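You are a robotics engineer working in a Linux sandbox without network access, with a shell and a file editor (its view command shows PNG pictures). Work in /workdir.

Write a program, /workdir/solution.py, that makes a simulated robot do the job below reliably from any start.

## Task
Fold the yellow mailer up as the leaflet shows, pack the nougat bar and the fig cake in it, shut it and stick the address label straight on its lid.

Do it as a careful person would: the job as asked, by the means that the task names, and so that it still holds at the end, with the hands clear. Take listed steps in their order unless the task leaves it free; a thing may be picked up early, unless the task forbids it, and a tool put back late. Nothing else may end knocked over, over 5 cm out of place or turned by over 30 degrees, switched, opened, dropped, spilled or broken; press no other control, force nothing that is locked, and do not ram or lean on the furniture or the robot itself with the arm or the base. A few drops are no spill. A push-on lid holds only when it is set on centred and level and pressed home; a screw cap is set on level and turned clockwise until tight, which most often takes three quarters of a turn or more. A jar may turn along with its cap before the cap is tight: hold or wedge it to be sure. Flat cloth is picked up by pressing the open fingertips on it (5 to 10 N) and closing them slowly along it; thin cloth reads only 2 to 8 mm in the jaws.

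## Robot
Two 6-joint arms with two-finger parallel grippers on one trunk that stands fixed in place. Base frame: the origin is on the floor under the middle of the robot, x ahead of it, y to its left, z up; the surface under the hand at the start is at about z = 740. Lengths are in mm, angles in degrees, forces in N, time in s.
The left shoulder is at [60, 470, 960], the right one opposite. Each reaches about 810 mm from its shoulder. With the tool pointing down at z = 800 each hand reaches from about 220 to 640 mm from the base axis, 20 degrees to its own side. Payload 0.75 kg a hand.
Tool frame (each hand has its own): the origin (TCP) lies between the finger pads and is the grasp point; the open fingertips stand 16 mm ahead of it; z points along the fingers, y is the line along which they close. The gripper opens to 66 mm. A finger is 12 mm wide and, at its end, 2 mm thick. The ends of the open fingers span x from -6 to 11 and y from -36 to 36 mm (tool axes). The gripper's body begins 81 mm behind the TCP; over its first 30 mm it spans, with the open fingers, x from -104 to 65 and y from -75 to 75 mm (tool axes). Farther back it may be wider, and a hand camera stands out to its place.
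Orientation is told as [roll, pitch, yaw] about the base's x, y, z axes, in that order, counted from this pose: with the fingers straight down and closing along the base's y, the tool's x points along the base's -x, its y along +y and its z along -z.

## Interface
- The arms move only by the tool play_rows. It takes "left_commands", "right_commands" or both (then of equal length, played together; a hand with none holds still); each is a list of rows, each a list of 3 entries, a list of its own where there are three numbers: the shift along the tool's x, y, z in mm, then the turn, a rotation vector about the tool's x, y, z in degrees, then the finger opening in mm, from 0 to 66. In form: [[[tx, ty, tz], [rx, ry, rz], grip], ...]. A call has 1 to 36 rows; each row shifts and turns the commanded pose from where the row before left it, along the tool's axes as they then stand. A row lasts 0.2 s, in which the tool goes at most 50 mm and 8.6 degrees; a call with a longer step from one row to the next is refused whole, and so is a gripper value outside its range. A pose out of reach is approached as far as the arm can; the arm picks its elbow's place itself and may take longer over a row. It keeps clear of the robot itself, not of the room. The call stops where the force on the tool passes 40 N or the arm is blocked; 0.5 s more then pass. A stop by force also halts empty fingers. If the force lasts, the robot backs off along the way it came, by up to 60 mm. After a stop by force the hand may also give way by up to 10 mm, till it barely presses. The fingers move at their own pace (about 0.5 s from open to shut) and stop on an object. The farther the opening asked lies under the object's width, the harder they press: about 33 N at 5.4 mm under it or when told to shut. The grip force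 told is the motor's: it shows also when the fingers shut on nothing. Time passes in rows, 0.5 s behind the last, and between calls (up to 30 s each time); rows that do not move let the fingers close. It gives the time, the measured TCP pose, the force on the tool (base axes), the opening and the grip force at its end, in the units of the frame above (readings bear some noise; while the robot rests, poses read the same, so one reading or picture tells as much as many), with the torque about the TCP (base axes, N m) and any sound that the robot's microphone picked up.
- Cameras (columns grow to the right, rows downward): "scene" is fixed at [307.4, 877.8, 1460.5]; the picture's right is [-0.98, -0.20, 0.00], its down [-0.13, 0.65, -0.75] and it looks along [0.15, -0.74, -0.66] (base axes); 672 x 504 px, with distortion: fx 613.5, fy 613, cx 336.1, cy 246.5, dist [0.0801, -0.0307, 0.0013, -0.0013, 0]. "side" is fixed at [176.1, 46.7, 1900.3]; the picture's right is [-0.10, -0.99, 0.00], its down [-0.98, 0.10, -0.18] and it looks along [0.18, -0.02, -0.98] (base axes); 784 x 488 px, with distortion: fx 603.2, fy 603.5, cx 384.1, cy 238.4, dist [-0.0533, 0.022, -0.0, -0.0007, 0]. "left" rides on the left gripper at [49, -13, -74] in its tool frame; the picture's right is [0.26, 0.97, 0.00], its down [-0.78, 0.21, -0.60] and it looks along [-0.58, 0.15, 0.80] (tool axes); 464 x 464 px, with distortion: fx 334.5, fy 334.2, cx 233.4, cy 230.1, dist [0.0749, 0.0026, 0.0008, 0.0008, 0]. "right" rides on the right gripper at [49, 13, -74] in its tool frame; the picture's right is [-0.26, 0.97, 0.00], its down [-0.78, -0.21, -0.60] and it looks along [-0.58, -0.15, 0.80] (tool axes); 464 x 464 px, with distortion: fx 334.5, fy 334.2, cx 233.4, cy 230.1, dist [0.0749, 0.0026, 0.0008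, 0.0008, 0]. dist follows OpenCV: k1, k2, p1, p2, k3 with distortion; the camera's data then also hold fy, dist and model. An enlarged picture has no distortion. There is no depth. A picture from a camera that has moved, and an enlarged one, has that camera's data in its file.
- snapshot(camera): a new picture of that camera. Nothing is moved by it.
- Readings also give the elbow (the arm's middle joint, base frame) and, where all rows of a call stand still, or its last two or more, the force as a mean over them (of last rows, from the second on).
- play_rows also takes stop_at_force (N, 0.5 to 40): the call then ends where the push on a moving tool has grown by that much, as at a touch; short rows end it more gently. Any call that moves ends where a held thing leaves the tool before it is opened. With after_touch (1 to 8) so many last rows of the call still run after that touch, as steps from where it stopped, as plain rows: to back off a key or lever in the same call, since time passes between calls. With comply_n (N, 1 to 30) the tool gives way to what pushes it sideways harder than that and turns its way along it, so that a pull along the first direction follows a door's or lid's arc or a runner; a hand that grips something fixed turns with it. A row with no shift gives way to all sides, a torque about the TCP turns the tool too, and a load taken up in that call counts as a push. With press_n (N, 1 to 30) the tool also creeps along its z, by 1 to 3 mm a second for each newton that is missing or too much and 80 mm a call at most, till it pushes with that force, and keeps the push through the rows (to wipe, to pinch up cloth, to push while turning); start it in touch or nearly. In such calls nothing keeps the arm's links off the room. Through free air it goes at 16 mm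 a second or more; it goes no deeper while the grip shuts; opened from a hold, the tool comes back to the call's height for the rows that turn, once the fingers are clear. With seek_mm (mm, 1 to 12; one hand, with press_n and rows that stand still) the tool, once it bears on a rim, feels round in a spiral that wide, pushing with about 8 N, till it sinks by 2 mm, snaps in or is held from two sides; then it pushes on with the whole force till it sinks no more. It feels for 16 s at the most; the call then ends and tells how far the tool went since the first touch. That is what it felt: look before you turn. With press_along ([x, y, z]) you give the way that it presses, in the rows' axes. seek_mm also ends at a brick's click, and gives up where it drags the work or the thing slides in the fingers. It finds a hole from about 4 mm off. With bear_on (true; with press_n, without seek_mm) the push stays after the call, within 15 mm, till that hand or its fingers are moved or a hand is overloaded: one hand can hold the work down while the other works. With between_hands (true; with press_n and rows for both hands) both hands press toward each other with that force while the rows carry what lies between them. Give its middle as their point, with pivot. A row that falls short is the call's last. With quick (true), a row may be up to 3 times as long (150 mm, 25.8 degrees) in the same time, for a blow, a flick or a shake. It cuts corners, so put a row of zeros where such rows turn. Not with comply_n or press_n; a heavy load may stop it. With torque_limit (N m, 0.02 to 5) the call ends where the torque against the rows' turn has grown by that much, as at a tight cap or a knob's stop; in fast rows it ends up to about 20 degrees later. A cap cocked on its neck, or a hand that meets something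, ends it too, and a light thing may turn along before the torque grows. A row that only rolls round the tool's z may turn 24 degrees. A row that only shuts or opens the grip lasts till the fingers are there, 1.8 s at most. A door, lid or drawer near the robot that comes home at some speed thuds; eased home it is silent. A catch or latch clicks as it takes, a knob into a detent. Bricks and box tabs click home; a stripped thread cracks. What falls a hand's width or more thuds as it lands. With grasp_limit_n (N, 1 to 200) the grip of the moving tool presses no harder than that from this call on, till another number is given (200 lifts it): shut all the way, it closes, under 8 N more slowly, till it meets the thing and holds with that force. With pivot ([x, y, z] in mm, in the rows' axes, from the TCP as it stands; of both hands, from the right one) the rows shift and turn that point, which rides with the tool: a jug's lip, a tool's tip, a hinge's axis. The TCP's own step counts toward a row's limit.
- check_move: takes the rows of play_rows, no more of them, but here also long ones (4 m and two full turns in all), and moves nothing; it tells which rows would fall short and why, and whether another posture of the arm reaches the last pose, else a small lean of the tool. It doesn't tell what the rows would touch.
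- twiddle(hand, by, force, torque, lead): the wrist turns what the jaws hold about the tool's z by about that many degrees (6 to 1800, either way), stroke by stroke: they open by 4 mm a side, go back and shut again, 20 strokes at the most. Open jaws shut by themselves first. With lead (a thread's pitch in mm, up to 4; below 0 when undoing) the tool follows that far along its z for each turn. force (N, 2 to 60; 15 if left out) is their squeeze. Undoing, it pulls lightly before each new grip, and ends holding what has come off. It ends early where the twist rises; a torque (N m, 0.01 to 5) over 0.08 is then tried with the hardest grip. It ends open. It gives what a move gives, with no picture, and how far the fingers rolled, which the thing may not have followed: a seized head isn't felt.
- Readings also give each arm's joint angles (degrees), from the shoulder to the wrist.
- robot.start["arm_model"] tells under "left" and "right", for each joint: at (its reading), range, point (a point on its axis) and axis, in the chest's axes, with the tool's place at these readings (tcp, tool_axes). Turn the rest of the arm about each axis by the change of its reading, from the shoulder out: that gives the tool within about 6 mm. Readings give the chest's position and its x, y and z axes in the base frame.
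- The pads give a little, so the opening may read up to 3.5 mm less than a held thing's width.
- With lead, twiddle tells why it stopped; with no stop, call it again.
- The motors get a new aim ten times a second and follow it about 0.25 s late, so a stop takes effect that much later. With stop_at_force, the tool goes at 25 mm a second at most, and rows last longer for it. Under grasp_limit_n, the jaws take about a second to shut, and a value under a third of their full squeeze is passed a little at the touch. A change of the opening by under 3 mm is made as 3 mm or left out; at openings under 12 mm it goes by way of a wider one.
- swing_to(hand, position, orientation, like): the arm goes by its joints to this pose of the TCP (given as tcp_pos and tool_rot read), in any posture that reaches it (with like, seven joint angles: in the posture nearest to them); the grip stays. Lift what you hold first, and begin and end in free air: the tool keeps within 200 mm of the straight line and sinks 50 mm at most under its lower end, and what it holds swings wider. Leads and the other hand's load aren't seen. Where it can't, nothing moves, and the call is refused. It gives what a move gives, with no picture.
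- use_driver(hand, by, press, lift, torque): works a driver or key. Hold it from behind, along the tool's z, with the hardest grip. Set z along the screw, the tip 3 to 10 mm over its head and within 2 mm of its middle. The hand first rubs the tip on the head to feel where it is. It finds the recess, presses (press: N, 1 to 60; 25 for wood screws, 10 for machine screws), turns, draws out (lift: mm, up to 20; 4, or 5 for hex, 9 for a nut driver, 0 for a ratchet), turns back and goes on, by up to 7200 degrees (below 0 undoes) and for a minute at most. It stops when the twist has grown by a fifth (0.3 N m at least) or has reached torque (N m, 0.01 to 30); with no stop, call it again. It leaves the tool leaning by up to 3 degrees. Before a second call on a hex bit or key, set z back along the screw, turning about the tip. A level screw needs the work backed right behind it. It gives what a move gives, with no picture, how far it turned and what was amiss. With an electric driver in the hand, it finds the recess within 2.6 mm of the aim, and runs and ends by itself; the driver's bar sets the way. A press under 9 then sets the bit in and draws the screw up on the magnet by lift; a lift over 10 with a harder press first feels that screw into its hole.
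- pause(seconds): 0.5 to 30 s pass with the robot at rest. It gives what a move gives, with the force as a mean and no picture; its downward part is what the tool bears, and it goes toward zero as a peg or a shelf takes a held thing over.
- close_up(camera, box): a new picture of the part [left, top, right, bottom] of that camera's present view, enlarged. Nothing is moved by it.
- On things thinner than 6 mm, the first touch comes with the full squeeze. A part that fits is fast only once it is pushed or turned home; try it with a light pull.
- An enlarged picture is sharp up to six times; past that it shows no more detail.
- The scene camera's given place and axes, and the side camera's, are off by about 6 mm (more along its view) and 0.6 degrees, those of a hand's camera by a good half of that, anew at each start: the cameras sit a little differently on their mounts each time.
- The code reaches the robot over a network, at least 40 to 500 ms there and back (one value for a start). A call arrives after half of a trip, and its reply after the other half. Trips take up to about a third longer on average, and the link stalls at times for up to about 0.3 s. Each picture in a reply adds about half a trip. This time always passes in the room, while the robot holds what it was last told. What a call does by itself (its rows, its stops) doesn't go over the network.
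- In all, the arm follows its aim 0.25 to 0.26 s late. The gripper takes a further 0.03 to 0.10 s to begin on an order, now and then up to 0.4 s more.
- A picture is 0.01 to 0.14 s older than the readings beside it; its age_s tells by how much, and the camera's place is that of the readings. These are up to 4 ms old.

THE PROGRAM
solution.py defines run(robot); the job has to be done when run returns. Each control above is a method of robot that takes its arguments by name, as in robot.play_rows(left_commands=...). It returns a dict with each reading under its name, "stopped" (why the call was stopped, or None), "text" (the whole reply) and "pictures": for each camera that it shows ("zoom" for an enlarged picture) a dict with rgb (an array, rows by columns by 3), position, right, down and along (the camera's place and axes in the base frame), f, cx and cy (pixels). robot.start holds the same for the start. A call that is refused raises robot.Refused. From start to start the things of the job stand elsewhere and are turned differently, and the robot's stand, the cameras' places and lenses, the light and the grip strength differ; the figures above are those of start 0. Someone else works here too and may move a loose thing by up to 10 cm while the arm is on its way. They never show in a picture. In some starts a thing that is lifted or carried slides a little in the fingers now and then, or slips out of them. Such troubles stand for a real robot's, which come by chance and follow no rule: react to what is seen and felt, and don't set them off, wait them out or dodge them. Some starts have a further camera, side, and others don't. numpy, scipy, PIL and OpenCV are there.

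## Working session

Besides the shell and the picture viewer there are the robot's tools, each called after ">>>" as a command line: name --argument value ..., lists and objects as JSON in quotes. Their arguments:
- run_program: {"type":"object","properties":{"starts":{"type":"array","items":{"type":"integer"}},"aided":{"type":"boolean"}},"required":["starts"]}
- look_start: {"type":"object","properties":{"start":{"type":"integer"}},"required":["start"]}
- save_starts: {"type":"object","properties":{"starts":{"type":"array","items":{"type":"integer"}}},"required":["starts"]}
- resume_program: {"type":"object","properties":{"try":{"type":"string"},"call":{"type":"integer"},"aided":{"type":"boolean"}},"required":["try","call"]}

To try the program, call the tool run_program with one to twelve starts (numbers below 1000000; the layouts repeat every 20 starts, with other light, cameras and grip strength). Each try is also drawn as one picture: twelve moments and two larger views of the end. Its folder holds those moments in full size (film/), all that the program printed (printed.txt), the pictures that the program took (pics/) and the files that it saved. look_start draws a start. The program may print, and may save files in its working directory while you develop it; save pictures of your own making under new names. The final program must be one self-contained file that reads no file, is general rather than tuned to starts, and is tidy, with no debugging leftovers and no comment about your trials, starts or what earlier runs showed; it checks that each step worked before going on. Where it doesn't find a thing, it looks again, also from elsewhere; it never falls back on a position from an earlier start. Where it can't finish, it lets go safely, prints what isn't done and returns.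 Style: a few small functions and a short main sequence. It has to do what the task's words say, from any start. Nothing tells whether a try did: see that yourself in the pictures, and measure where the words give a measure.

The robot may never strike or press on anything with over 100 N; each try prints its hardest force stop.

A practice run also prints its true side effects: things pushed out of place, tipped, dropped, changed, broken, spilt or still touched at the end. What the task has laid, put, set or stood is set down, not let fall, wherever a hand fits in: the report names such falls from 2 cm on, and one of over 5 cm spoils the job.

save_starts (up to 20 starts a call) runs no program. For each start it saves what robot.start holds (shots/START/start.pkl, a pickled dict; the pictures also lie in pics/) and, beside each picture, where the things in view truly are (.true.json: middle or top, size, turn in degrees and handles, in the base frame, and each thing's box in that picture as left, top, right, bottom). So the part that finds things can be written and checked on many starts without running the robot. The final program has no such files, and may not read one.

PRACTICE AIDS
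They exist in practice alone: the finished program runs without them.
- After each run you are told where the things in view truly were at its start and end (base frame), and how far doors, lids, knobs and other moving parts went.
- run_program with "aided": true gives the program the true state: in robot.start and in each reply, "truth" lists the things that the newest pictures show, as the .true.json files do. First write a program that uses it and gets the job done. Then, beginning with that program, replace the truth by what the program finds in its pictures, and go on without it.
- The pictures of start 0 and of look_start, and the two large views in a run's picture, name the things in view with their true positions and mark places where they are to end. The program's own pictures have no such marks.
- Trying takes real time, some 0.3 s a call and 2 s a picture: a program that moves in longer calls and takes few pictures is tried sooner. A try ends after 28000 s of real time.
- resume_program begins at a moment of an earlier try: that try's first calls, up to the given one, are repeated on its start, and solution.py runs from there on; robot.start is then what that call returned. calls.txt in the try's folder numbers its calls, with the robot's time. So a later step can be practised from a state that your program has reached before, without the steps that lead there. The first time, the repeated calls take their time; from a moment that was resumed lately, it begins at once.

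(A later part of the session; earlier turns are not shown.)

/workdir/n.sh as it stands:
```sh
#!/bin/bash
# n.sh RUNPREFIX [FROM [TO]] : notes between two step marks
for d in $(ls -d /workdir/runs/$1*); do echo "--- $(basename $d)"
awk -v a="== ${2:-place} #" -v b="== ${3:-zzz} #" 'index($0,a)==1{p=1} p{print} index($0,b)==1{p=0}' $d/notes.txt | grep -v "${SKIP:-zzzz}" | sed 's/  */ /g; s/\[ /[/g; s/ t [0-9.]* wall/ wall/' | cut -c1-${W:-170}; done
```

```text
start 167: the program ran to its end; ended at 875 s after 530 calls; force stops 5, the hardest at 40 N; side effects: none; picture: runs/081_start167/film.png
truly, at the start (base frame, mm): yellow mailer middle [295.0, 36.0, 741.0], turned -105.0 degrees; nougat bar middle [451.0, 324.0, 748.0], turned 111.0 degrees; yellow mailer inside top [299.0, 35.0, 743.0], turned -105.0 degrees; fig cake middle [308.0, 386.0, 749.0], turned -15.0 degrees; address label middle [396.0, -347.0, 816.0], turned -78.0 degrees; yellow mailer right outer wall middle [261.0, -88.0, 741.0], turned to -0.0 degrees (shut 90.0, open 0.0); yellow mailer left inner wall middle [346.0, 222.0, 741.0], turned to 0.0 degrees (shut 90.0, open 0.0); yellow mailer left wall top middle [338.0, 191.0, 741.0], turned to 0.0 degrees (shut 90.0, open 0.0); yellow mailer right back ear middle [347.0, -104.0, 741.0], turned to 0.0 degrees (shut 90.0, open 0.0); yellow mailer right wall top middle [252.0, -119.0, 741.0], turned to 0.0 degrees (shut 90.0, open 0.0); yellow mailer left outer wall middle [329.0, 159.0, 741.0], turned to -0.0 degrees (shut 90.0, open 0.0); yellow mailer back wall middle [381.0, 12.0, 741.0], turned to -0.0 degrees (shut 90.0, open 0.0); yellow mailer right front ear middle [179.0, -58.0, 741.0], turned to -0.0 degrees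 (shut 90.0, open 0.0); yellow mailer right inner wall middle [244.0, -150.0, 741.0], turned to 0.0 degrees (shut 90.0, open 0.0); yellow mailer front wall middle [210.0, 59.0, 741.0], turned to 0.0 degrees (shut 90.0, open 0.0); yellow mailer left back ear middle [411.0, 129.0, 741.0], turned to 0.0 degrees (shut 90.0, open 0.0)
truly, at the end (base frame, mm): yellow mailer middle [396.0, -99.0, 741.0], turned -114.0 degrees; nougat bar middle [451.0, 324.0, 748.0], turned 111.0 degrees; yellow mailer inside top [400.0, -101.0, 743.0], turned -114.0 degrees; fig cake middle [308.0, 386.0, 749.0], turned -15.0 degrees; address label middle [396.0, -347.0, 816.0], turned -78.0 degrees; yellow mailer right inner wall middle [317.0, -275.0, 742.0], turned to 0.5 degrees (shut 90.0, open 0.0); label feeder middle [453.0, -335.0, 777.0], turned -78.0 degrees; yellow mailer right wall top middle [330.0, -246.0, 742.0], turned to 0.6 degrees (shut 90.0, open 0.0); yellow mailer right lid wing middle [478.0, -255.0, 827.0], turned to 1.4 degrees (shut 90.0, open 0.0); yellow mailer right front ear middle [285.0, -181.0, 768.0], turned to -1.2 degrees (shut 90.0, open 0.0); yellow mailer right outer wall middle [343.0, -216.0, 742.0], turned to 0.1 degrees (shut 90.0, open 0.0); yellow mailer right back ear middle [419.0, -242.0, 761.0], turned to -3.6 degrees (shut 90.0, open 0.0); yellow mailer lid middle [523.0, -156.0, 826.0], turned to -0.3 degrees (shut 90.0, open 0.0); yellow mailer tuck flap middle [575.0, -180.0, 887.0], turned to 0.0 degrees (shut 90.0, open 0.0); yellow mailer front wall middle [335.0, -71.0, 770.0], turned to 73.4 degrees (shut 90.0, open 0.0); yellow mailer back wall middle [468.0, -132.0, 763.0], turned to 46.8 degrees (shut 90.0, open 0.0)
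truly, parts that move: yellow mailer right outer wall turns from 90 (shut) to 0 (open) degrees: -0 at the start, -0 to 1.3 on the way, 0.1 at the end; yellow mailer left inner wall turns from 90 (shut) to 0 (open) degrees: 0 at the start, 0 to 120.2 on the way, 67.8 at the end; yellow mailer left wall top turns from 90 (shut) to 0 (open) degrees: 0 at the start, -0.2 to 68.4 on the way, 33.3 at the end; yellow mailer right back ear turns from 90 (shut) to 0 (open) degrees: 0 at the start, -14.3 to 0.8 on the way, -3.6 at the end; yellow mailer right wall top turns from 90 (shut) to 0 (open) degrees: 0 at the start, -0.2 to 0.8 on the way, 0.6 at the end; yellow mailer left outer wall turns from 90 (shut) to 0 (open) degrees: -0 at the start, -0 to 90.5 on the way, 44.3 at the end; yellow mailer back wall turns from 90 (shut) to 0 (open) degrees: -0 at the start, -0 to 105.7 on the way, 46.8 at the end; yellow mailer right front ear turns from 90 (shut) to 0 (open) degrees: -0 at the start, -7.1 to -0 on the way, -1.2 at the end
left side: the tabs of the left wall do not click
left side: stopped in row 5 (left hand): the force on the tool passed its limit at 40 N (the readings are from after the stop); the commanded pose is now the measured one
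left side: stopped in row 6 (left hand): the force on the tool passed its limit at 40 N (the readings are from after the stop); the commanded pose is now the measured one
left side: stopped in row 5 (left hand): the force on the tool passed its limit at 40 N (the readings are from after the stop); the commanded pose is now the measured one
left side: stopped in row 6 (left hand): the force on the tool passed its limit at 40 N (the readings are from after the stop); the commanded pose is now the measured one
left side: stopped in row 6 (left hand): the force on the tool passed its limit at 40 N (the readings are from after the stop); the commanded pose is now the measured one

start 170: the program ran to its end; ended at 1036 s after 622 calls; force stops 0; side effects: none; picture: runs/081_start170/film.png
truly, at the start (base frame, mm): yellow mailer middle [360.0, 169.0, 741.0], turned 174.0 degrees; nougat bar middle [460.0, 310.0, 748.0], turned -13.0 degrees; yellow mailer inside top [359.0, 165.0, 743.0], turned 174.0 degrees; fig cake middle [487.0, 408.0, 749.0], turned -175.0 degrees; address label middle [468.0, -319.0, 816.0], turned -58.0 degrees; yellow mailer lid middle [341.0, -5.0, 741.0], turned to -0.0 degrees (shut 90.0, open 0.0); yellow mailer right lid wing middle [233.0, 5.0, 741.0], turned to 0.0 degrees (shut 90.0, open 0.0); yellow mailer tuck flap middle [333.0, -88.0, 741.0], turned to -0.0 degrees (shut 90.0, open 0.0); yellow mailer back wall middle [350.0, 81.0, 741.0], turned to -0.0 degrees (shut 90.0, open 0.0); yellow mailer right back ear middle [230.0, 95.0, 741.0], turned to 0.0 degrees (shut 90.0, open 0.0); yellow mailer left lid wing middle [449.0, -18.0, 741.0], turned to 0.0 degrees (shut 90.0, open 0.0); yellow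 mailer left back ear middle [471.0, 70.0, 741.0], turned to 0.0 degrees (shut 90.0, open 0.0); yellow mailer right outer wall middle [232.0, 183.0, 741.0], turned to -0.0 degrees (shut 90.0, open 0.0); yellow mailer right wall top middle [200.0, 186.0, 741.0], turned to -0.0 degrees (shut 90.0, open 0.0); yellow mailer right inner wall middle [167.0, 189.0, 741.0], turned to -0.0 degrees (shut 90.0, open 0.0); yellow mailer left outer wall middle [487.0, 156.0, 741.0], turned to -0.0 degrees (shut 90.0, open 0.0)
truly, at the end (base frame, mm): yellow mailer middle [402.0, 92.0, 741.0], turned -91.0 degrees; nougat bar middle [380.0, 98.0, 751.0], turned 89.0 degrees; yellow mailer inside top [406.0, 92.0, 743.0], turned -91.0 degrees; fig cake middle [434.0, 95.0, 752.0], turned -91.0 degrees; address label middle [401.0, 94.0, 800.0], turned -90.0 degrees; yellow mailer left wall top middle [404.0, 187.0, 801.0], turned to 84.9 degrees (shut 90.0, open 0.0); yellow mailer left front ear middle [371.0, 188.0, 770.0], turned to 89.5 degrees (shut 90.0, open 0.0); yellow mailer left outer wall middle [404.0, 190.0, 771.0], turned to 89.5 degrees (shut 90.0, open 0.0); yellow mailer left inner wall middle [404.0, 183.0, 772.0], turned to 94.4 degrees (shut 90.0, open 0.0); yellow mailer left lid wing middle [404.0, 178.0, 776.0], turned to 92.3 degrees (shut 90.0, open 0.0); label feeder middle [517.0, -288.0, 777.0], turned -58.0 degrees; yellow mailer left back ear middle [436.0, 186.0, 769.0], turned to 89.5 degrees (shut 90.0, open 0.0); yellow mailer front wall middle [343.0, 93.0, 771.0], turned to 89.2 degrees (shut 90.0, open 0.0); yellow mailer tuck flap middle [346.0, 93.0, 770.0], turned to 88.4 degrees (shut 90.0, open 0.0); yellow mailer lid middle [402.0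, 92.0, 798.0], turned to 91.1 degrees (shut 90.0, open 0.0)
truly, parts that move: yellow mailer lid turns from 90 (shut) to 0 (open) degrees: -0 at the start, -6.2 to 91.5 on the way, 91.1 at the end; yellow mailer right lid wing turns from 90 (shut) to 0 (open) degrees: 0 at the start, -4.9 to 172 on the way, 93.4 at the end; yellow mailer tuck flap turns from 90 (shut) to 0 (open) degrees: -0 at the start, -1.2 to 110.5 on the way, 88.4 at the end; yellow mailer back wall turns from 90 (shut) to 0 (open) degrees: -0 at the start, -0.4 to 104.2 on the way, 91.2 at the end; yellow mailer right back ear turns from 90 (shut) to 0 (open) degrees: 0 at the start, 0 to 162.1 on the way, 89.5 at the end; yellow mailer left lid wing turns from 90 (shut) to 0 (open) degrees: 0 at the start, 0 to 172 on the way, 92.3 at the end; yellow mailer left back ear turns from 90 (shut) to 0 (open) degrees: 0 at the start, 0 to 141.1 on the way, 89.5 at the end; yellow mailer right outer wall turns from 90 (shut) to 0 (open) degrees: -0 at the start, -0 to 90.4 on the way, 89.6 at the end
front: injected
cake: the fig cake is not in the fingers
nougat: the nougat bar is not in the fingers

start 172: the program ran to its end; ended at 386 s after 201 calls; force stops 1, the hardest at 40 N; side effects: sweets box is still touched; sweets box front is still touched; sweets box back is still touched; picture: runs/081_start172/film.png
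truly, at the start (base frame, mm): yellow mailer middle [400.0, 37.0, 741.0], turned 61.0 degrees; nougat bar middle [433.0, 518.0, 748.0], turned 79.0 degrees; yellow mailer inside top [397.0, 39.0, 743.0], turned 61.0 degrees; fig cake middle [287.0, 420.0, 749.0], turned -59.0 degrees; address label middle [429.0, -290.0, 816.0], turned -79.0 degrees; yellow mailer left outer wall middle [337.0, -75.0, 741.0], turned to -0.0 degrees (shut 90.0, open 0.0); yellow mailer left back ear middle [265.0, -26.0, 741.0], turned to 0.0 degrees (shut 90.0, open 0.0); yellow mailer back wall middle [323.0, 80.0, 741.0], turned to -0.0 degrees (shut 90.0, open 0.0); yellow mailer left wall top middle [321.0, -104.0, 741.0], turned to 0.0 degrees (shut 90.0, open 0.0); yellow mailer left front ear middle [417.0, -112.0, 741.0], turned to -0.0 degrees (shut 90.0, open 0.0); yellow mailer front wall middle [477.0, -6.0, 741.0], turned to 0.0 degrees (shut 90.0, open 0.0); yellow mailer left inner wall middle [306.0, -132.0, 741.0], turned to 0.0 degrees (shut 90.0, open 0.0); yellow mailer left lid wing middle [193.0, 28.0, 741.0], turned to 0.0 degrees (shut 90.0, open 0.0); yellow mailer lid middle [247.0, 123.0, 741.0], turned to -0.0 degrees (shut 90.0, open 0.0); yellow mailer right outer wall middle [463.0, 148.0, 741.0], turned to -0.0 degrees (shut 90.0, open 0.0); yellow mailer right back ear middle [383.0, 185.0, 741.0], turned to 0.0 degrees (shut 90.0, open 0.0)
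truly, at the end (base frame, mm): yellow mailer middle [415.0, 20.0, 741.0], turned -99.0 degrees; nougat bar middle [433.0, 518.0, 748.0], turned 79.0 degrees; yellow mailer inside top [419.0, 19.0, 743.0], turned -99.0 degrees; fig cake middle [287.0, 420.0, 749.0], turned -59.0 degrees; address label middle [429.0, -290.0, 816.0], turned -79.0 degrees; yellow mailer front wall middle [335.0, 32.0, 761.0], turned to 41.6 degrees (shut 90.0, open 0.0); yellow mailer back wall middle [503.0, 6.0, 741.0], turned to -0.0 degrees (shut 90.0, open 0.0); yellow mailer left front ear middle [354.0, 151.0, 760.0], turned to 0.0 degrees (shut 90.0, open 0.0); yellow mailer left outer wall middle [434.0, 146.0, 742.0], turned to 0.7 degrees (shut 90.0, open 0.0); yellow mailer left back ear middle [519.0, 126.0, 742.0], turned to 0.3 degrees (shut 90.0, open 0.0); yellow mailer lid middle [589.0, -7.0, 741.0], turned to 0.0 degrees (shut 90.0, open 0.0); yellow mailer right front ear middle [318.0, -88.0, 760.0], turned to 0.0 degrees (shut 90.0, open 0.0); yellow mailer left wall top middle [439.0, 179.0, 742.0], turned to -0.1 degrees (shut 90.0, open 0.0); yellow mailer right back ear middle [483.0, -113.0, 742.0], turned to 0.1 degrees (shut 90.0, open 0.0); yellow mailer right outer wall middle [396.0, -107.0, 742.0], turned to 0.7 degrees (shut 90.0, open 0.0); yellow mailer left lid wing middle [606.0, 101.0, 742.0], turned to 0.2 degrees (shut 90.0, open 0.0)
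truly, parts that move: yellow mailer left outer wall turns from 90 (shut) to 0 (open) degrees: -0 at the start, -0 to 1.4 on the way, 0.7 at the end; yellow mailer left back ear turns from 90 (shut) to 0 (open) degrees: 0 at the start, 0 to 0.3 on the way, 0.3 at the end; yellow mailer back wall turns from 90 (shut) to 0 (open) degrees: -0 at the start, -0.2 to 6.8 on the way, -0 at the end; yellow mailer left wall top turns from 90 (shut) to 0 (open) degrees: 0 at the start, -0.1 to 0.1 on the way, -0.1 at the end; yellow mailer left front ear turns from 90 (shut) to 0 (open) degrees: -0 at the start, -0 to -0 on the way, 0 at the end; yellow mailer front wall turns from 90 (shut) to 0 (open) degrees: 0 at the start, 0 to 41.6 on the way, 41.6 at the end; yellow mailer left inner wall turns from 90 (shut) to 0 (open) degrees: 0 at the start, 0 to 0.2 on the way, 0.1 at the end; yellow mailer left lid wing turns from 90 (shut) to 0 (open) degrees: 0 at the start, 0 to 0.2 on the way, 0.2 at the end
front: stopped in row 8 (left hand): the force on the tool passed its limit at 40 N (the readings are from after the stop) (hand on the other arm); the commanded pose is now the measured one
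front: injected
front: the edge of the front wall slipped off the finger
front: an arm fell short of its aim
front: an arm fell short of its aim
front: an arm fell short of its aim

start 174: the program ran to its end; ended at 282 s after 134 calls; force stops 1, the hardest at 40 N; side effects: sweets box is still touched; sweets box front is still touched; sweets box back is still touched; picture: runs/081_start174/film.png
truly, at the start (base frame, mm): yellow mailer middle [311.0, 121.0, 741.0], turned -84.0 degrees; nougat bar middle [556.0, 412.0, 748.0], turned -69.0 degrees; yellow mailer inside top [315.0, 121.0, 743.0], turned -84.0 degrees; fig cake middle [407.0, 398.0, 749.0], turned 109.0 degrees; address label middle [466.0, -327.0, 816.0], turned -55.0 degrees; yellow mailer left inner wall middle [292.0, 313.0, 741.0], turned to 0.0 degrees (shut 90.0, open 0.0); yellow mailer left wall top middle [295.0, 281.0, 741.0], turned to 0.0 degrees (shut 90.0, open 0.0); yellow mailer right outer wall middle [323.0, -6.0, 741.0], turned to -0.0 degrees (shut 90.0, open 0.0); yellow mailer right wall top middle [326.0, -39.0, 741.0], turned to 0.0 degrees (shut 90.0, open 0.0); yellow mailer right front ear middle [236.0, -8.0, 741.0], turned to -0.0 degrees (shut 90.0, open 0.0); yellow mailer left outer wall middle [298.0, 248.0, 741.0], turned to -0.0 degrees (shut 90.0, open 0.0); yellow mailer left back ear middle [386.0, 250.0, 741.0], turned to 0.0 degrees (shut 90.0, open 0.0); yellow mailer right inner wall middle [329.0, -71.0, 741.0], turned to 0.0 degrees (shut 90.0, open 0.0); yellow mailer right back ear middle [409.0, 9.0, 741.0], turned to 0.0 degrees (shut 90.0, open 0.0); yellow mailer left front ear middle [212.0, 233.0, 741.0],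 turned to -0.0 degrees (shut 90.0, open 0.0); yellow mailer front wall middle [223.0, 112.0, 741.0], turned to 0.0 degrees (shut 90.0, open 0.0)
truly, at the end (base frame, mm): yellow mailer middle [416.0, 27.0, 741.0], turned -104.0 degrees; nougat bar middle [556.0, 412.0, 748.0], turned -69.0 degrees; yellow mailer inside top [420.0, 26.0, 743.0], turned -104.0 degrees; fig cake middle [407.0, 398.0, 749.0], turned 109.0 degrees; address label middle [466.0, -327.0, 816.0], turned -55.0 degrees; yellow mailer front wall middle [339.0, 46.0, 762.0], turned to 45.9 degrees (shut 90.0, open 0.0); yellow mailer back wall middle [502.0, 5.0, 741.0], turned to -0.0 degrees (shut 90.0, open 0.0); yellow mailer left front ear middle [370.0, 164.0, 762.0], turned to 0.0 degrees (shut 90.0, open 0.0); yellow mailer left outer wall middle [448.0, 151.0, 742.0], turned to 0.8 degrees (shut 90.0, open 0.0); yellow mailer left back ear middle [530.0, 122.0, 742.0], turned to 0.1 degrees (shut 90.0, open 0.0); yellow mailer right front ear middle [310.0, -71.0, 762.0], turned to 0.0 degrees (shut 90.0, open 0.0); yellow mailer lid middle [586.0, -17.0, 741.0], turned to 0.0 degrees (shut 90.0, open 0.0); yellow mailer left wall top middle [456.0, 183.0, 742.0], turned to -0.0 degrees (shut 90.0, open 0.0); yellow mailer right back ear middle [470.0, -112.0, 742.0], turned to 0.1 degrees (shut 90.0, open 0.0); yellow mailer right outer wall middle [384.0, -97.0, 742.0], turned to 0.8 degrees (shut 90.0, open 0.0); yellow mailer left lid wing middle [614.0, 88.0, 742.0], turned to 0.1 degrees (shut 90.0, open 0.0)
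truly, parts that move: yellow mailer left inner wall turns from 90 (shut) to 0 (open) degrees: 0 at the start, 0 to 0 on the way, -0 at the end; yellow mailer left wall top turns from 90 (shut) to 0 (open) degrees: 0 at the start, 0 to 0 on the way, -0 at the end; yellow mailer right outer wall turns from 90 (shut) to 0 (open) degrees: -0 at the start, -0 to 1 on the way, 0.8 at the end; yellow mailer right wall top turns from 90 (shut) to 0 (open) degrees: 0 at the start, 0 to 0 on the way, 0 at the end; yellow mailer right front ear turns from 90 (shut) to 0 (open) degrees: -0 at the start, -0 to -0 on the way, 0 at the end; yellow mailer left outer wall turns from 90 (shut) to 0 (open) degrees: -0 at the start, -0 to 1 on the way, 0.8 at the end; yellow mailer left back ear turns from 90 (shut) to 0 (open) degrees: 0 at the start, 0 to 0.1 on the way, 0.1 at the end; yellow mailer right inner wall turns from 90 (shut) to 0 (open) degrees: 0 at the start, 0 to 0 on the way, -0 at the end
front: stopped in row 7 (left hand): the force on the tool passed its limit at 40 N (the readings are from after the stop) (hand on the other arm); the commanded pose is now the measured one
front: injected
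front: an arm fell short of its aim
front: an arm fell short of its aim
front: an arm fell short of its aim
front: an arm fell short of its aim
```

```bash
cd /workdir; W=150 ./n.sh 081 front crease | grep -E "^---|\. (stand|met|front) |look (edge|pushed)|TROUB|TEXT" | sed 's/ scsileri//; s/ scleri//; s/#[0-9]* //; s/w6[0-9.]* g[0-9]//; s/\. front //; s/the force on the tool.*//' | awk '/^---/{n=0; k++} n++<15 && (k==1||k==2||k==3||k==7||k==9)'
```

```text
--- 081_start153
look edge 0.94 [404 22 0 -103] e[4 -4 0] 
 . stand L e[0 1 2] w30.4 g2 R e[1 -2 0]  
 0 L e[8 -1 4] w32.3 g8 R e[-1 1 0]  15 0.6
 13 back=3 L e[7 0 -3] w31.5 g4 R e[-1 1 0]  15 2.7
 17 back=3 L e[7 1 -4] w31.5 g5 R e[-1 1 0]  17 3.4
 18 back=4 L e[7 2 -5] w31.9 g6 R e[-1 1 0]  19 3.6
 19 back=4 L e[7 2 -6] w31.9 g7 R e[-1 1 0]  21 3.8
 19 L e[29 9 0] w30.0 g0 R e[0 1 0]  21 0.0
TROUBLE the edge of the front wall slipped off the finger 
look edge 0.93 [407 27 0 -104] e[4 -3 0] 
 . stand L e[0 1 2] w29.6 g0 R e[-1 1 0]  
 0 L e[8 2 4] w32.3 g7 R e[-2 0 0]  15 0.2
 0 L e[9 1 4] w32.3 g8 R e[-1 0 0]  17 0.4
 13 back=2 L e[7 2 -4] w31.5 g5 R e[-1 0 0]  17 2.2
--- 081_start155
look edge 0.92 [402 53 -1 -107] e[0 4 0] 
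 . stand L e[1 3 1] w29.5 g0 R e[1 -2 1]  
 0 L e[8 2 2] w31.9 g6 R e[-4 0 0]  15 0.2
 0 L e[8 2 2] w32.2 g8 R e[-4 0 0]  17 0.2
 13 back=3 L e[8 3 -3] w31.7 g5 R e[-4 0 0]  17 2.9
 16 back=3 L e[7 3 -5] w31.7 g5 R e[-4 0 0]  19 3.4
 17 back=4 L e[7 3 -6] w32.2 g8 R e[-4 0 0]  21 3.5
 17 L e[27 6 1] w30.0 g0 R e[-3 0 0]  21 0.0
TROUBLE the edge of the front wall slipped off the finger 
look edge 0.92 [402 57 -1 -108] e[-1 4 0] 
 . stand L e[1 2 1] w30.2 g1 R e[-1 0 1]  
 0 L e[8 1 3] w32.2 g7 R e[-4 1 0]  15 0.2
 0 L e[8 1 3] w32.6 g9 R e[-4 1 0]  17 0.3
 13 back=2 L e[7 2 -4] w31.7 g6 R e[-3 1 0]  17 2.5
--- 081_start157
look edge 0.90 [406 23 0 -109] e[-3 -2 0] 
 . stand L e[1 1 1] w29.6 g0 R e[0 0 1]  
 0 L e[9 3 2] w31.9 g6 R e[-1 1 1]  15 0.2
 0 L e[10 3 2] w32.2 g7 R e[-1 1 1]  17 0.2
 0 L e[10 3 3] w32.5 g9 R e[-1 1 1]  19 0.4
 13 back=2 L e[9 4 -5] w31.6 g6 R e[-1 1 1]  19 2.3
 17 back=3 L e[8 4 -7] w31.6 g6 R e[-1 1 1]  21 2.9
 20 back=3 L e[7 4 -9] w31.9 g6 R e[-1 1 1]  23 3.3
 22 back=4 L e[7 4 -10] w32.2 g6 R e[-1 1 1]  23 3.5
TEXT []
TROUBLE stopped in row 7 (left hand): 
look edge 0.90 [408 20 0 -110] e[-4 -3 -1] 
 . stand L e[0 -2 1] w29.9 g0 R e[2 0 2]  
 0 L e[6 0 2] w31.6 g6 R e[-2 0 1]  15 0.1
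--- 081_start164
look edge 0.91 [409 26 0 -112] e[-4 -1 0] 
 . stand L e[2 0 2] w30.7 g1 R e[0 0 1]  
 0 L e[4 -1 3] w32.9 g7 R e[-3 2 1]  15 0.0
 0 L e[5 -1 3] w33.7 g10 R e[-3 2 1]  17 0.1
 13 back=2 L e[4 0 -4] w32.2 g5 R e[-3 2 1]  17 2.3
 17 back=3 L e[3 1 -6] w32.5 g7 R e[-3 2 1]  19 2.9
 19 back=4 L e[3 1 -6] w32.8 g7 R e[-2 2 1]  19 3.6
TEXT []
TROUBLE stopped in row 7 (left hand): 
look edge 0.91 [409 26 0 -113] e[-4 -1 0] 
 . stand L e[2 -3 3] w30.0 g0 R e[1 0 1]  
 0 L e[4 -3 3] w32.4 g6 R e[-3 0 1]  15 0.1
 0 L e[4 -3 3] w32.8 g8 R e[-3 0 1]  17 0.2
 13 back=4 L e[3 -2 3] w32.5 g6 R e[-2 0 1]  17 4.4
--- 081_start169
look edge 0.93 [408 0 0 -102] e[-3 -1 0] 
 . stand L e[2 1 3] w29.4 g0 R e[2 1 2]  
 0 L e[7 2 4] w32.1 g7 R e[1 0 1]  15 0.1
 0 L e[7 2 5] w32.6 g8 R e[1 0 1]  17 0.2
 13 back=2 L e[6 3 -4] w31.7 g6 R e[1 0 1]  17 1.8
 17 back=2 L e[5 4 -7] w31.9 g6 R e[1 0 1]  19 2.4
 21 back=3 L e[4 4 -9] w32.1 g6 R e[1 0 1]  19 3.0
 23 back=4 L e[4 5 -9] w32.0 g6 R e[1 0 1]  19 3.7
TEXT []
TROUBLE stopped in row 7 (left hand): 
look edge 0.94 [410 -1 0 -104] e[-4 -1 0] 
 . stand L e[2 -2 4] w29.9 g0 R e[0 0 2]  
 0 L e[4 -1 4] w32.3 g7 R e[1 0 2]  15 0.1
 0 L e[5 -1 4] w32.6 g8 R e[1 0 2]  17 0.2
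```

```bash
cd /workdir; ls; ls src; wc src/*; cat mk.sh n.sh; ls runs | tail -30
```

```text
__pycache__
build.sh
dev
dev2
exp
exp2
fakes.sh
last.sh
mk.sh
n.sh
notes.txt
pics
replay.sh
runs
shots
solution.py
src
src_078
src_080
start0
tmp
a_geometry.py
b_mailer.py
c_vision.py
d_rig.py
e_arms.py
f_bench.py
g_place.py
h_hold.py
i_walls.py
j_sides.py
k_lid.py
l_goods.py
m_label.py
y_recover.py
z_main.py
  104   519  6355 src/a_geometry.py
   62   249  3880 src/b_mailer.py
  154   601 11629 src/c_vision.py
   64   263  4243 src/d_rig.py
  155   736 10833 src/e_arms.py
  129   613  9523 src/f_bench.py
   71   338  5240 src/g_place.py
   48   290  3541 src/h_hold.py
   81   352  6432 src/i_walls.py
   96   486  7604 src/j_sides.py
   61   324  4925 src/k_lid.py
   80   431  6010 src/l_goods.py
   38   201  3143 src/m_label.py
   48   255  2994 src/y_recover.py
   16    56  1304 src/z_main.py
 1207  5714 87656 total
#!/bin/bash
# usage: [UNTIL=step] [NOSIDE=1] [EXP=file] mk.sh [RUN STEP [RUN STEP ...]]
cd /workdir; cat src/*.py dev2/harness.py $EXP > solution.py; echo "RESUME=[]" >> solution.py
while [ -n "$1" ]; do d=$(basename $(ls -d runs/$1* | head -1)); echo "RESUME+=[('$d','$2')]" >> solution.py; echo $d $(grep "^== $2 #" runs/$d/notes.txt | cut -c1-40); shift; shift; done
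echo "UNTIL='$UNTIL'; NOSIDE=${NOSIDE:-0}" >> solution.py
python3 -m py_compile solution.py
#!/bin/bash
# n.sh RUNPREFIX [FROM [TO]] : notes between two step marks
for d in $(ls -d /workdir/runs/$1*); do echo "--- $(basename $d)"
awk -v a="== ${2:-place} #" -v b="== ${3:-zzz} #" 'index($0,a)==1{p=1} p{print} index($0,b)==1{p=0}' $d/notes.txt | grep -v "${SKIP:-zzzz}" | sed 's/  */ /g; s/\[ /[/g; s/ t [0-9.]* wall/ wall/' | cut -c1-${W:-170}; done
078_start127
078_start129
078_start130
078_start132
078_start138
079_start125
080_start111
080_start113
080_start115
080_start116
080_start117
080_start119
080_start141
080_start142
080_start143
080_start145
080_start146
080_start149
081_start153
081_start155
081_start157
081_start158
081_start161
081_start163
081_start164
081_start167
081_start169
081_start170
081_start172
081_start174
```

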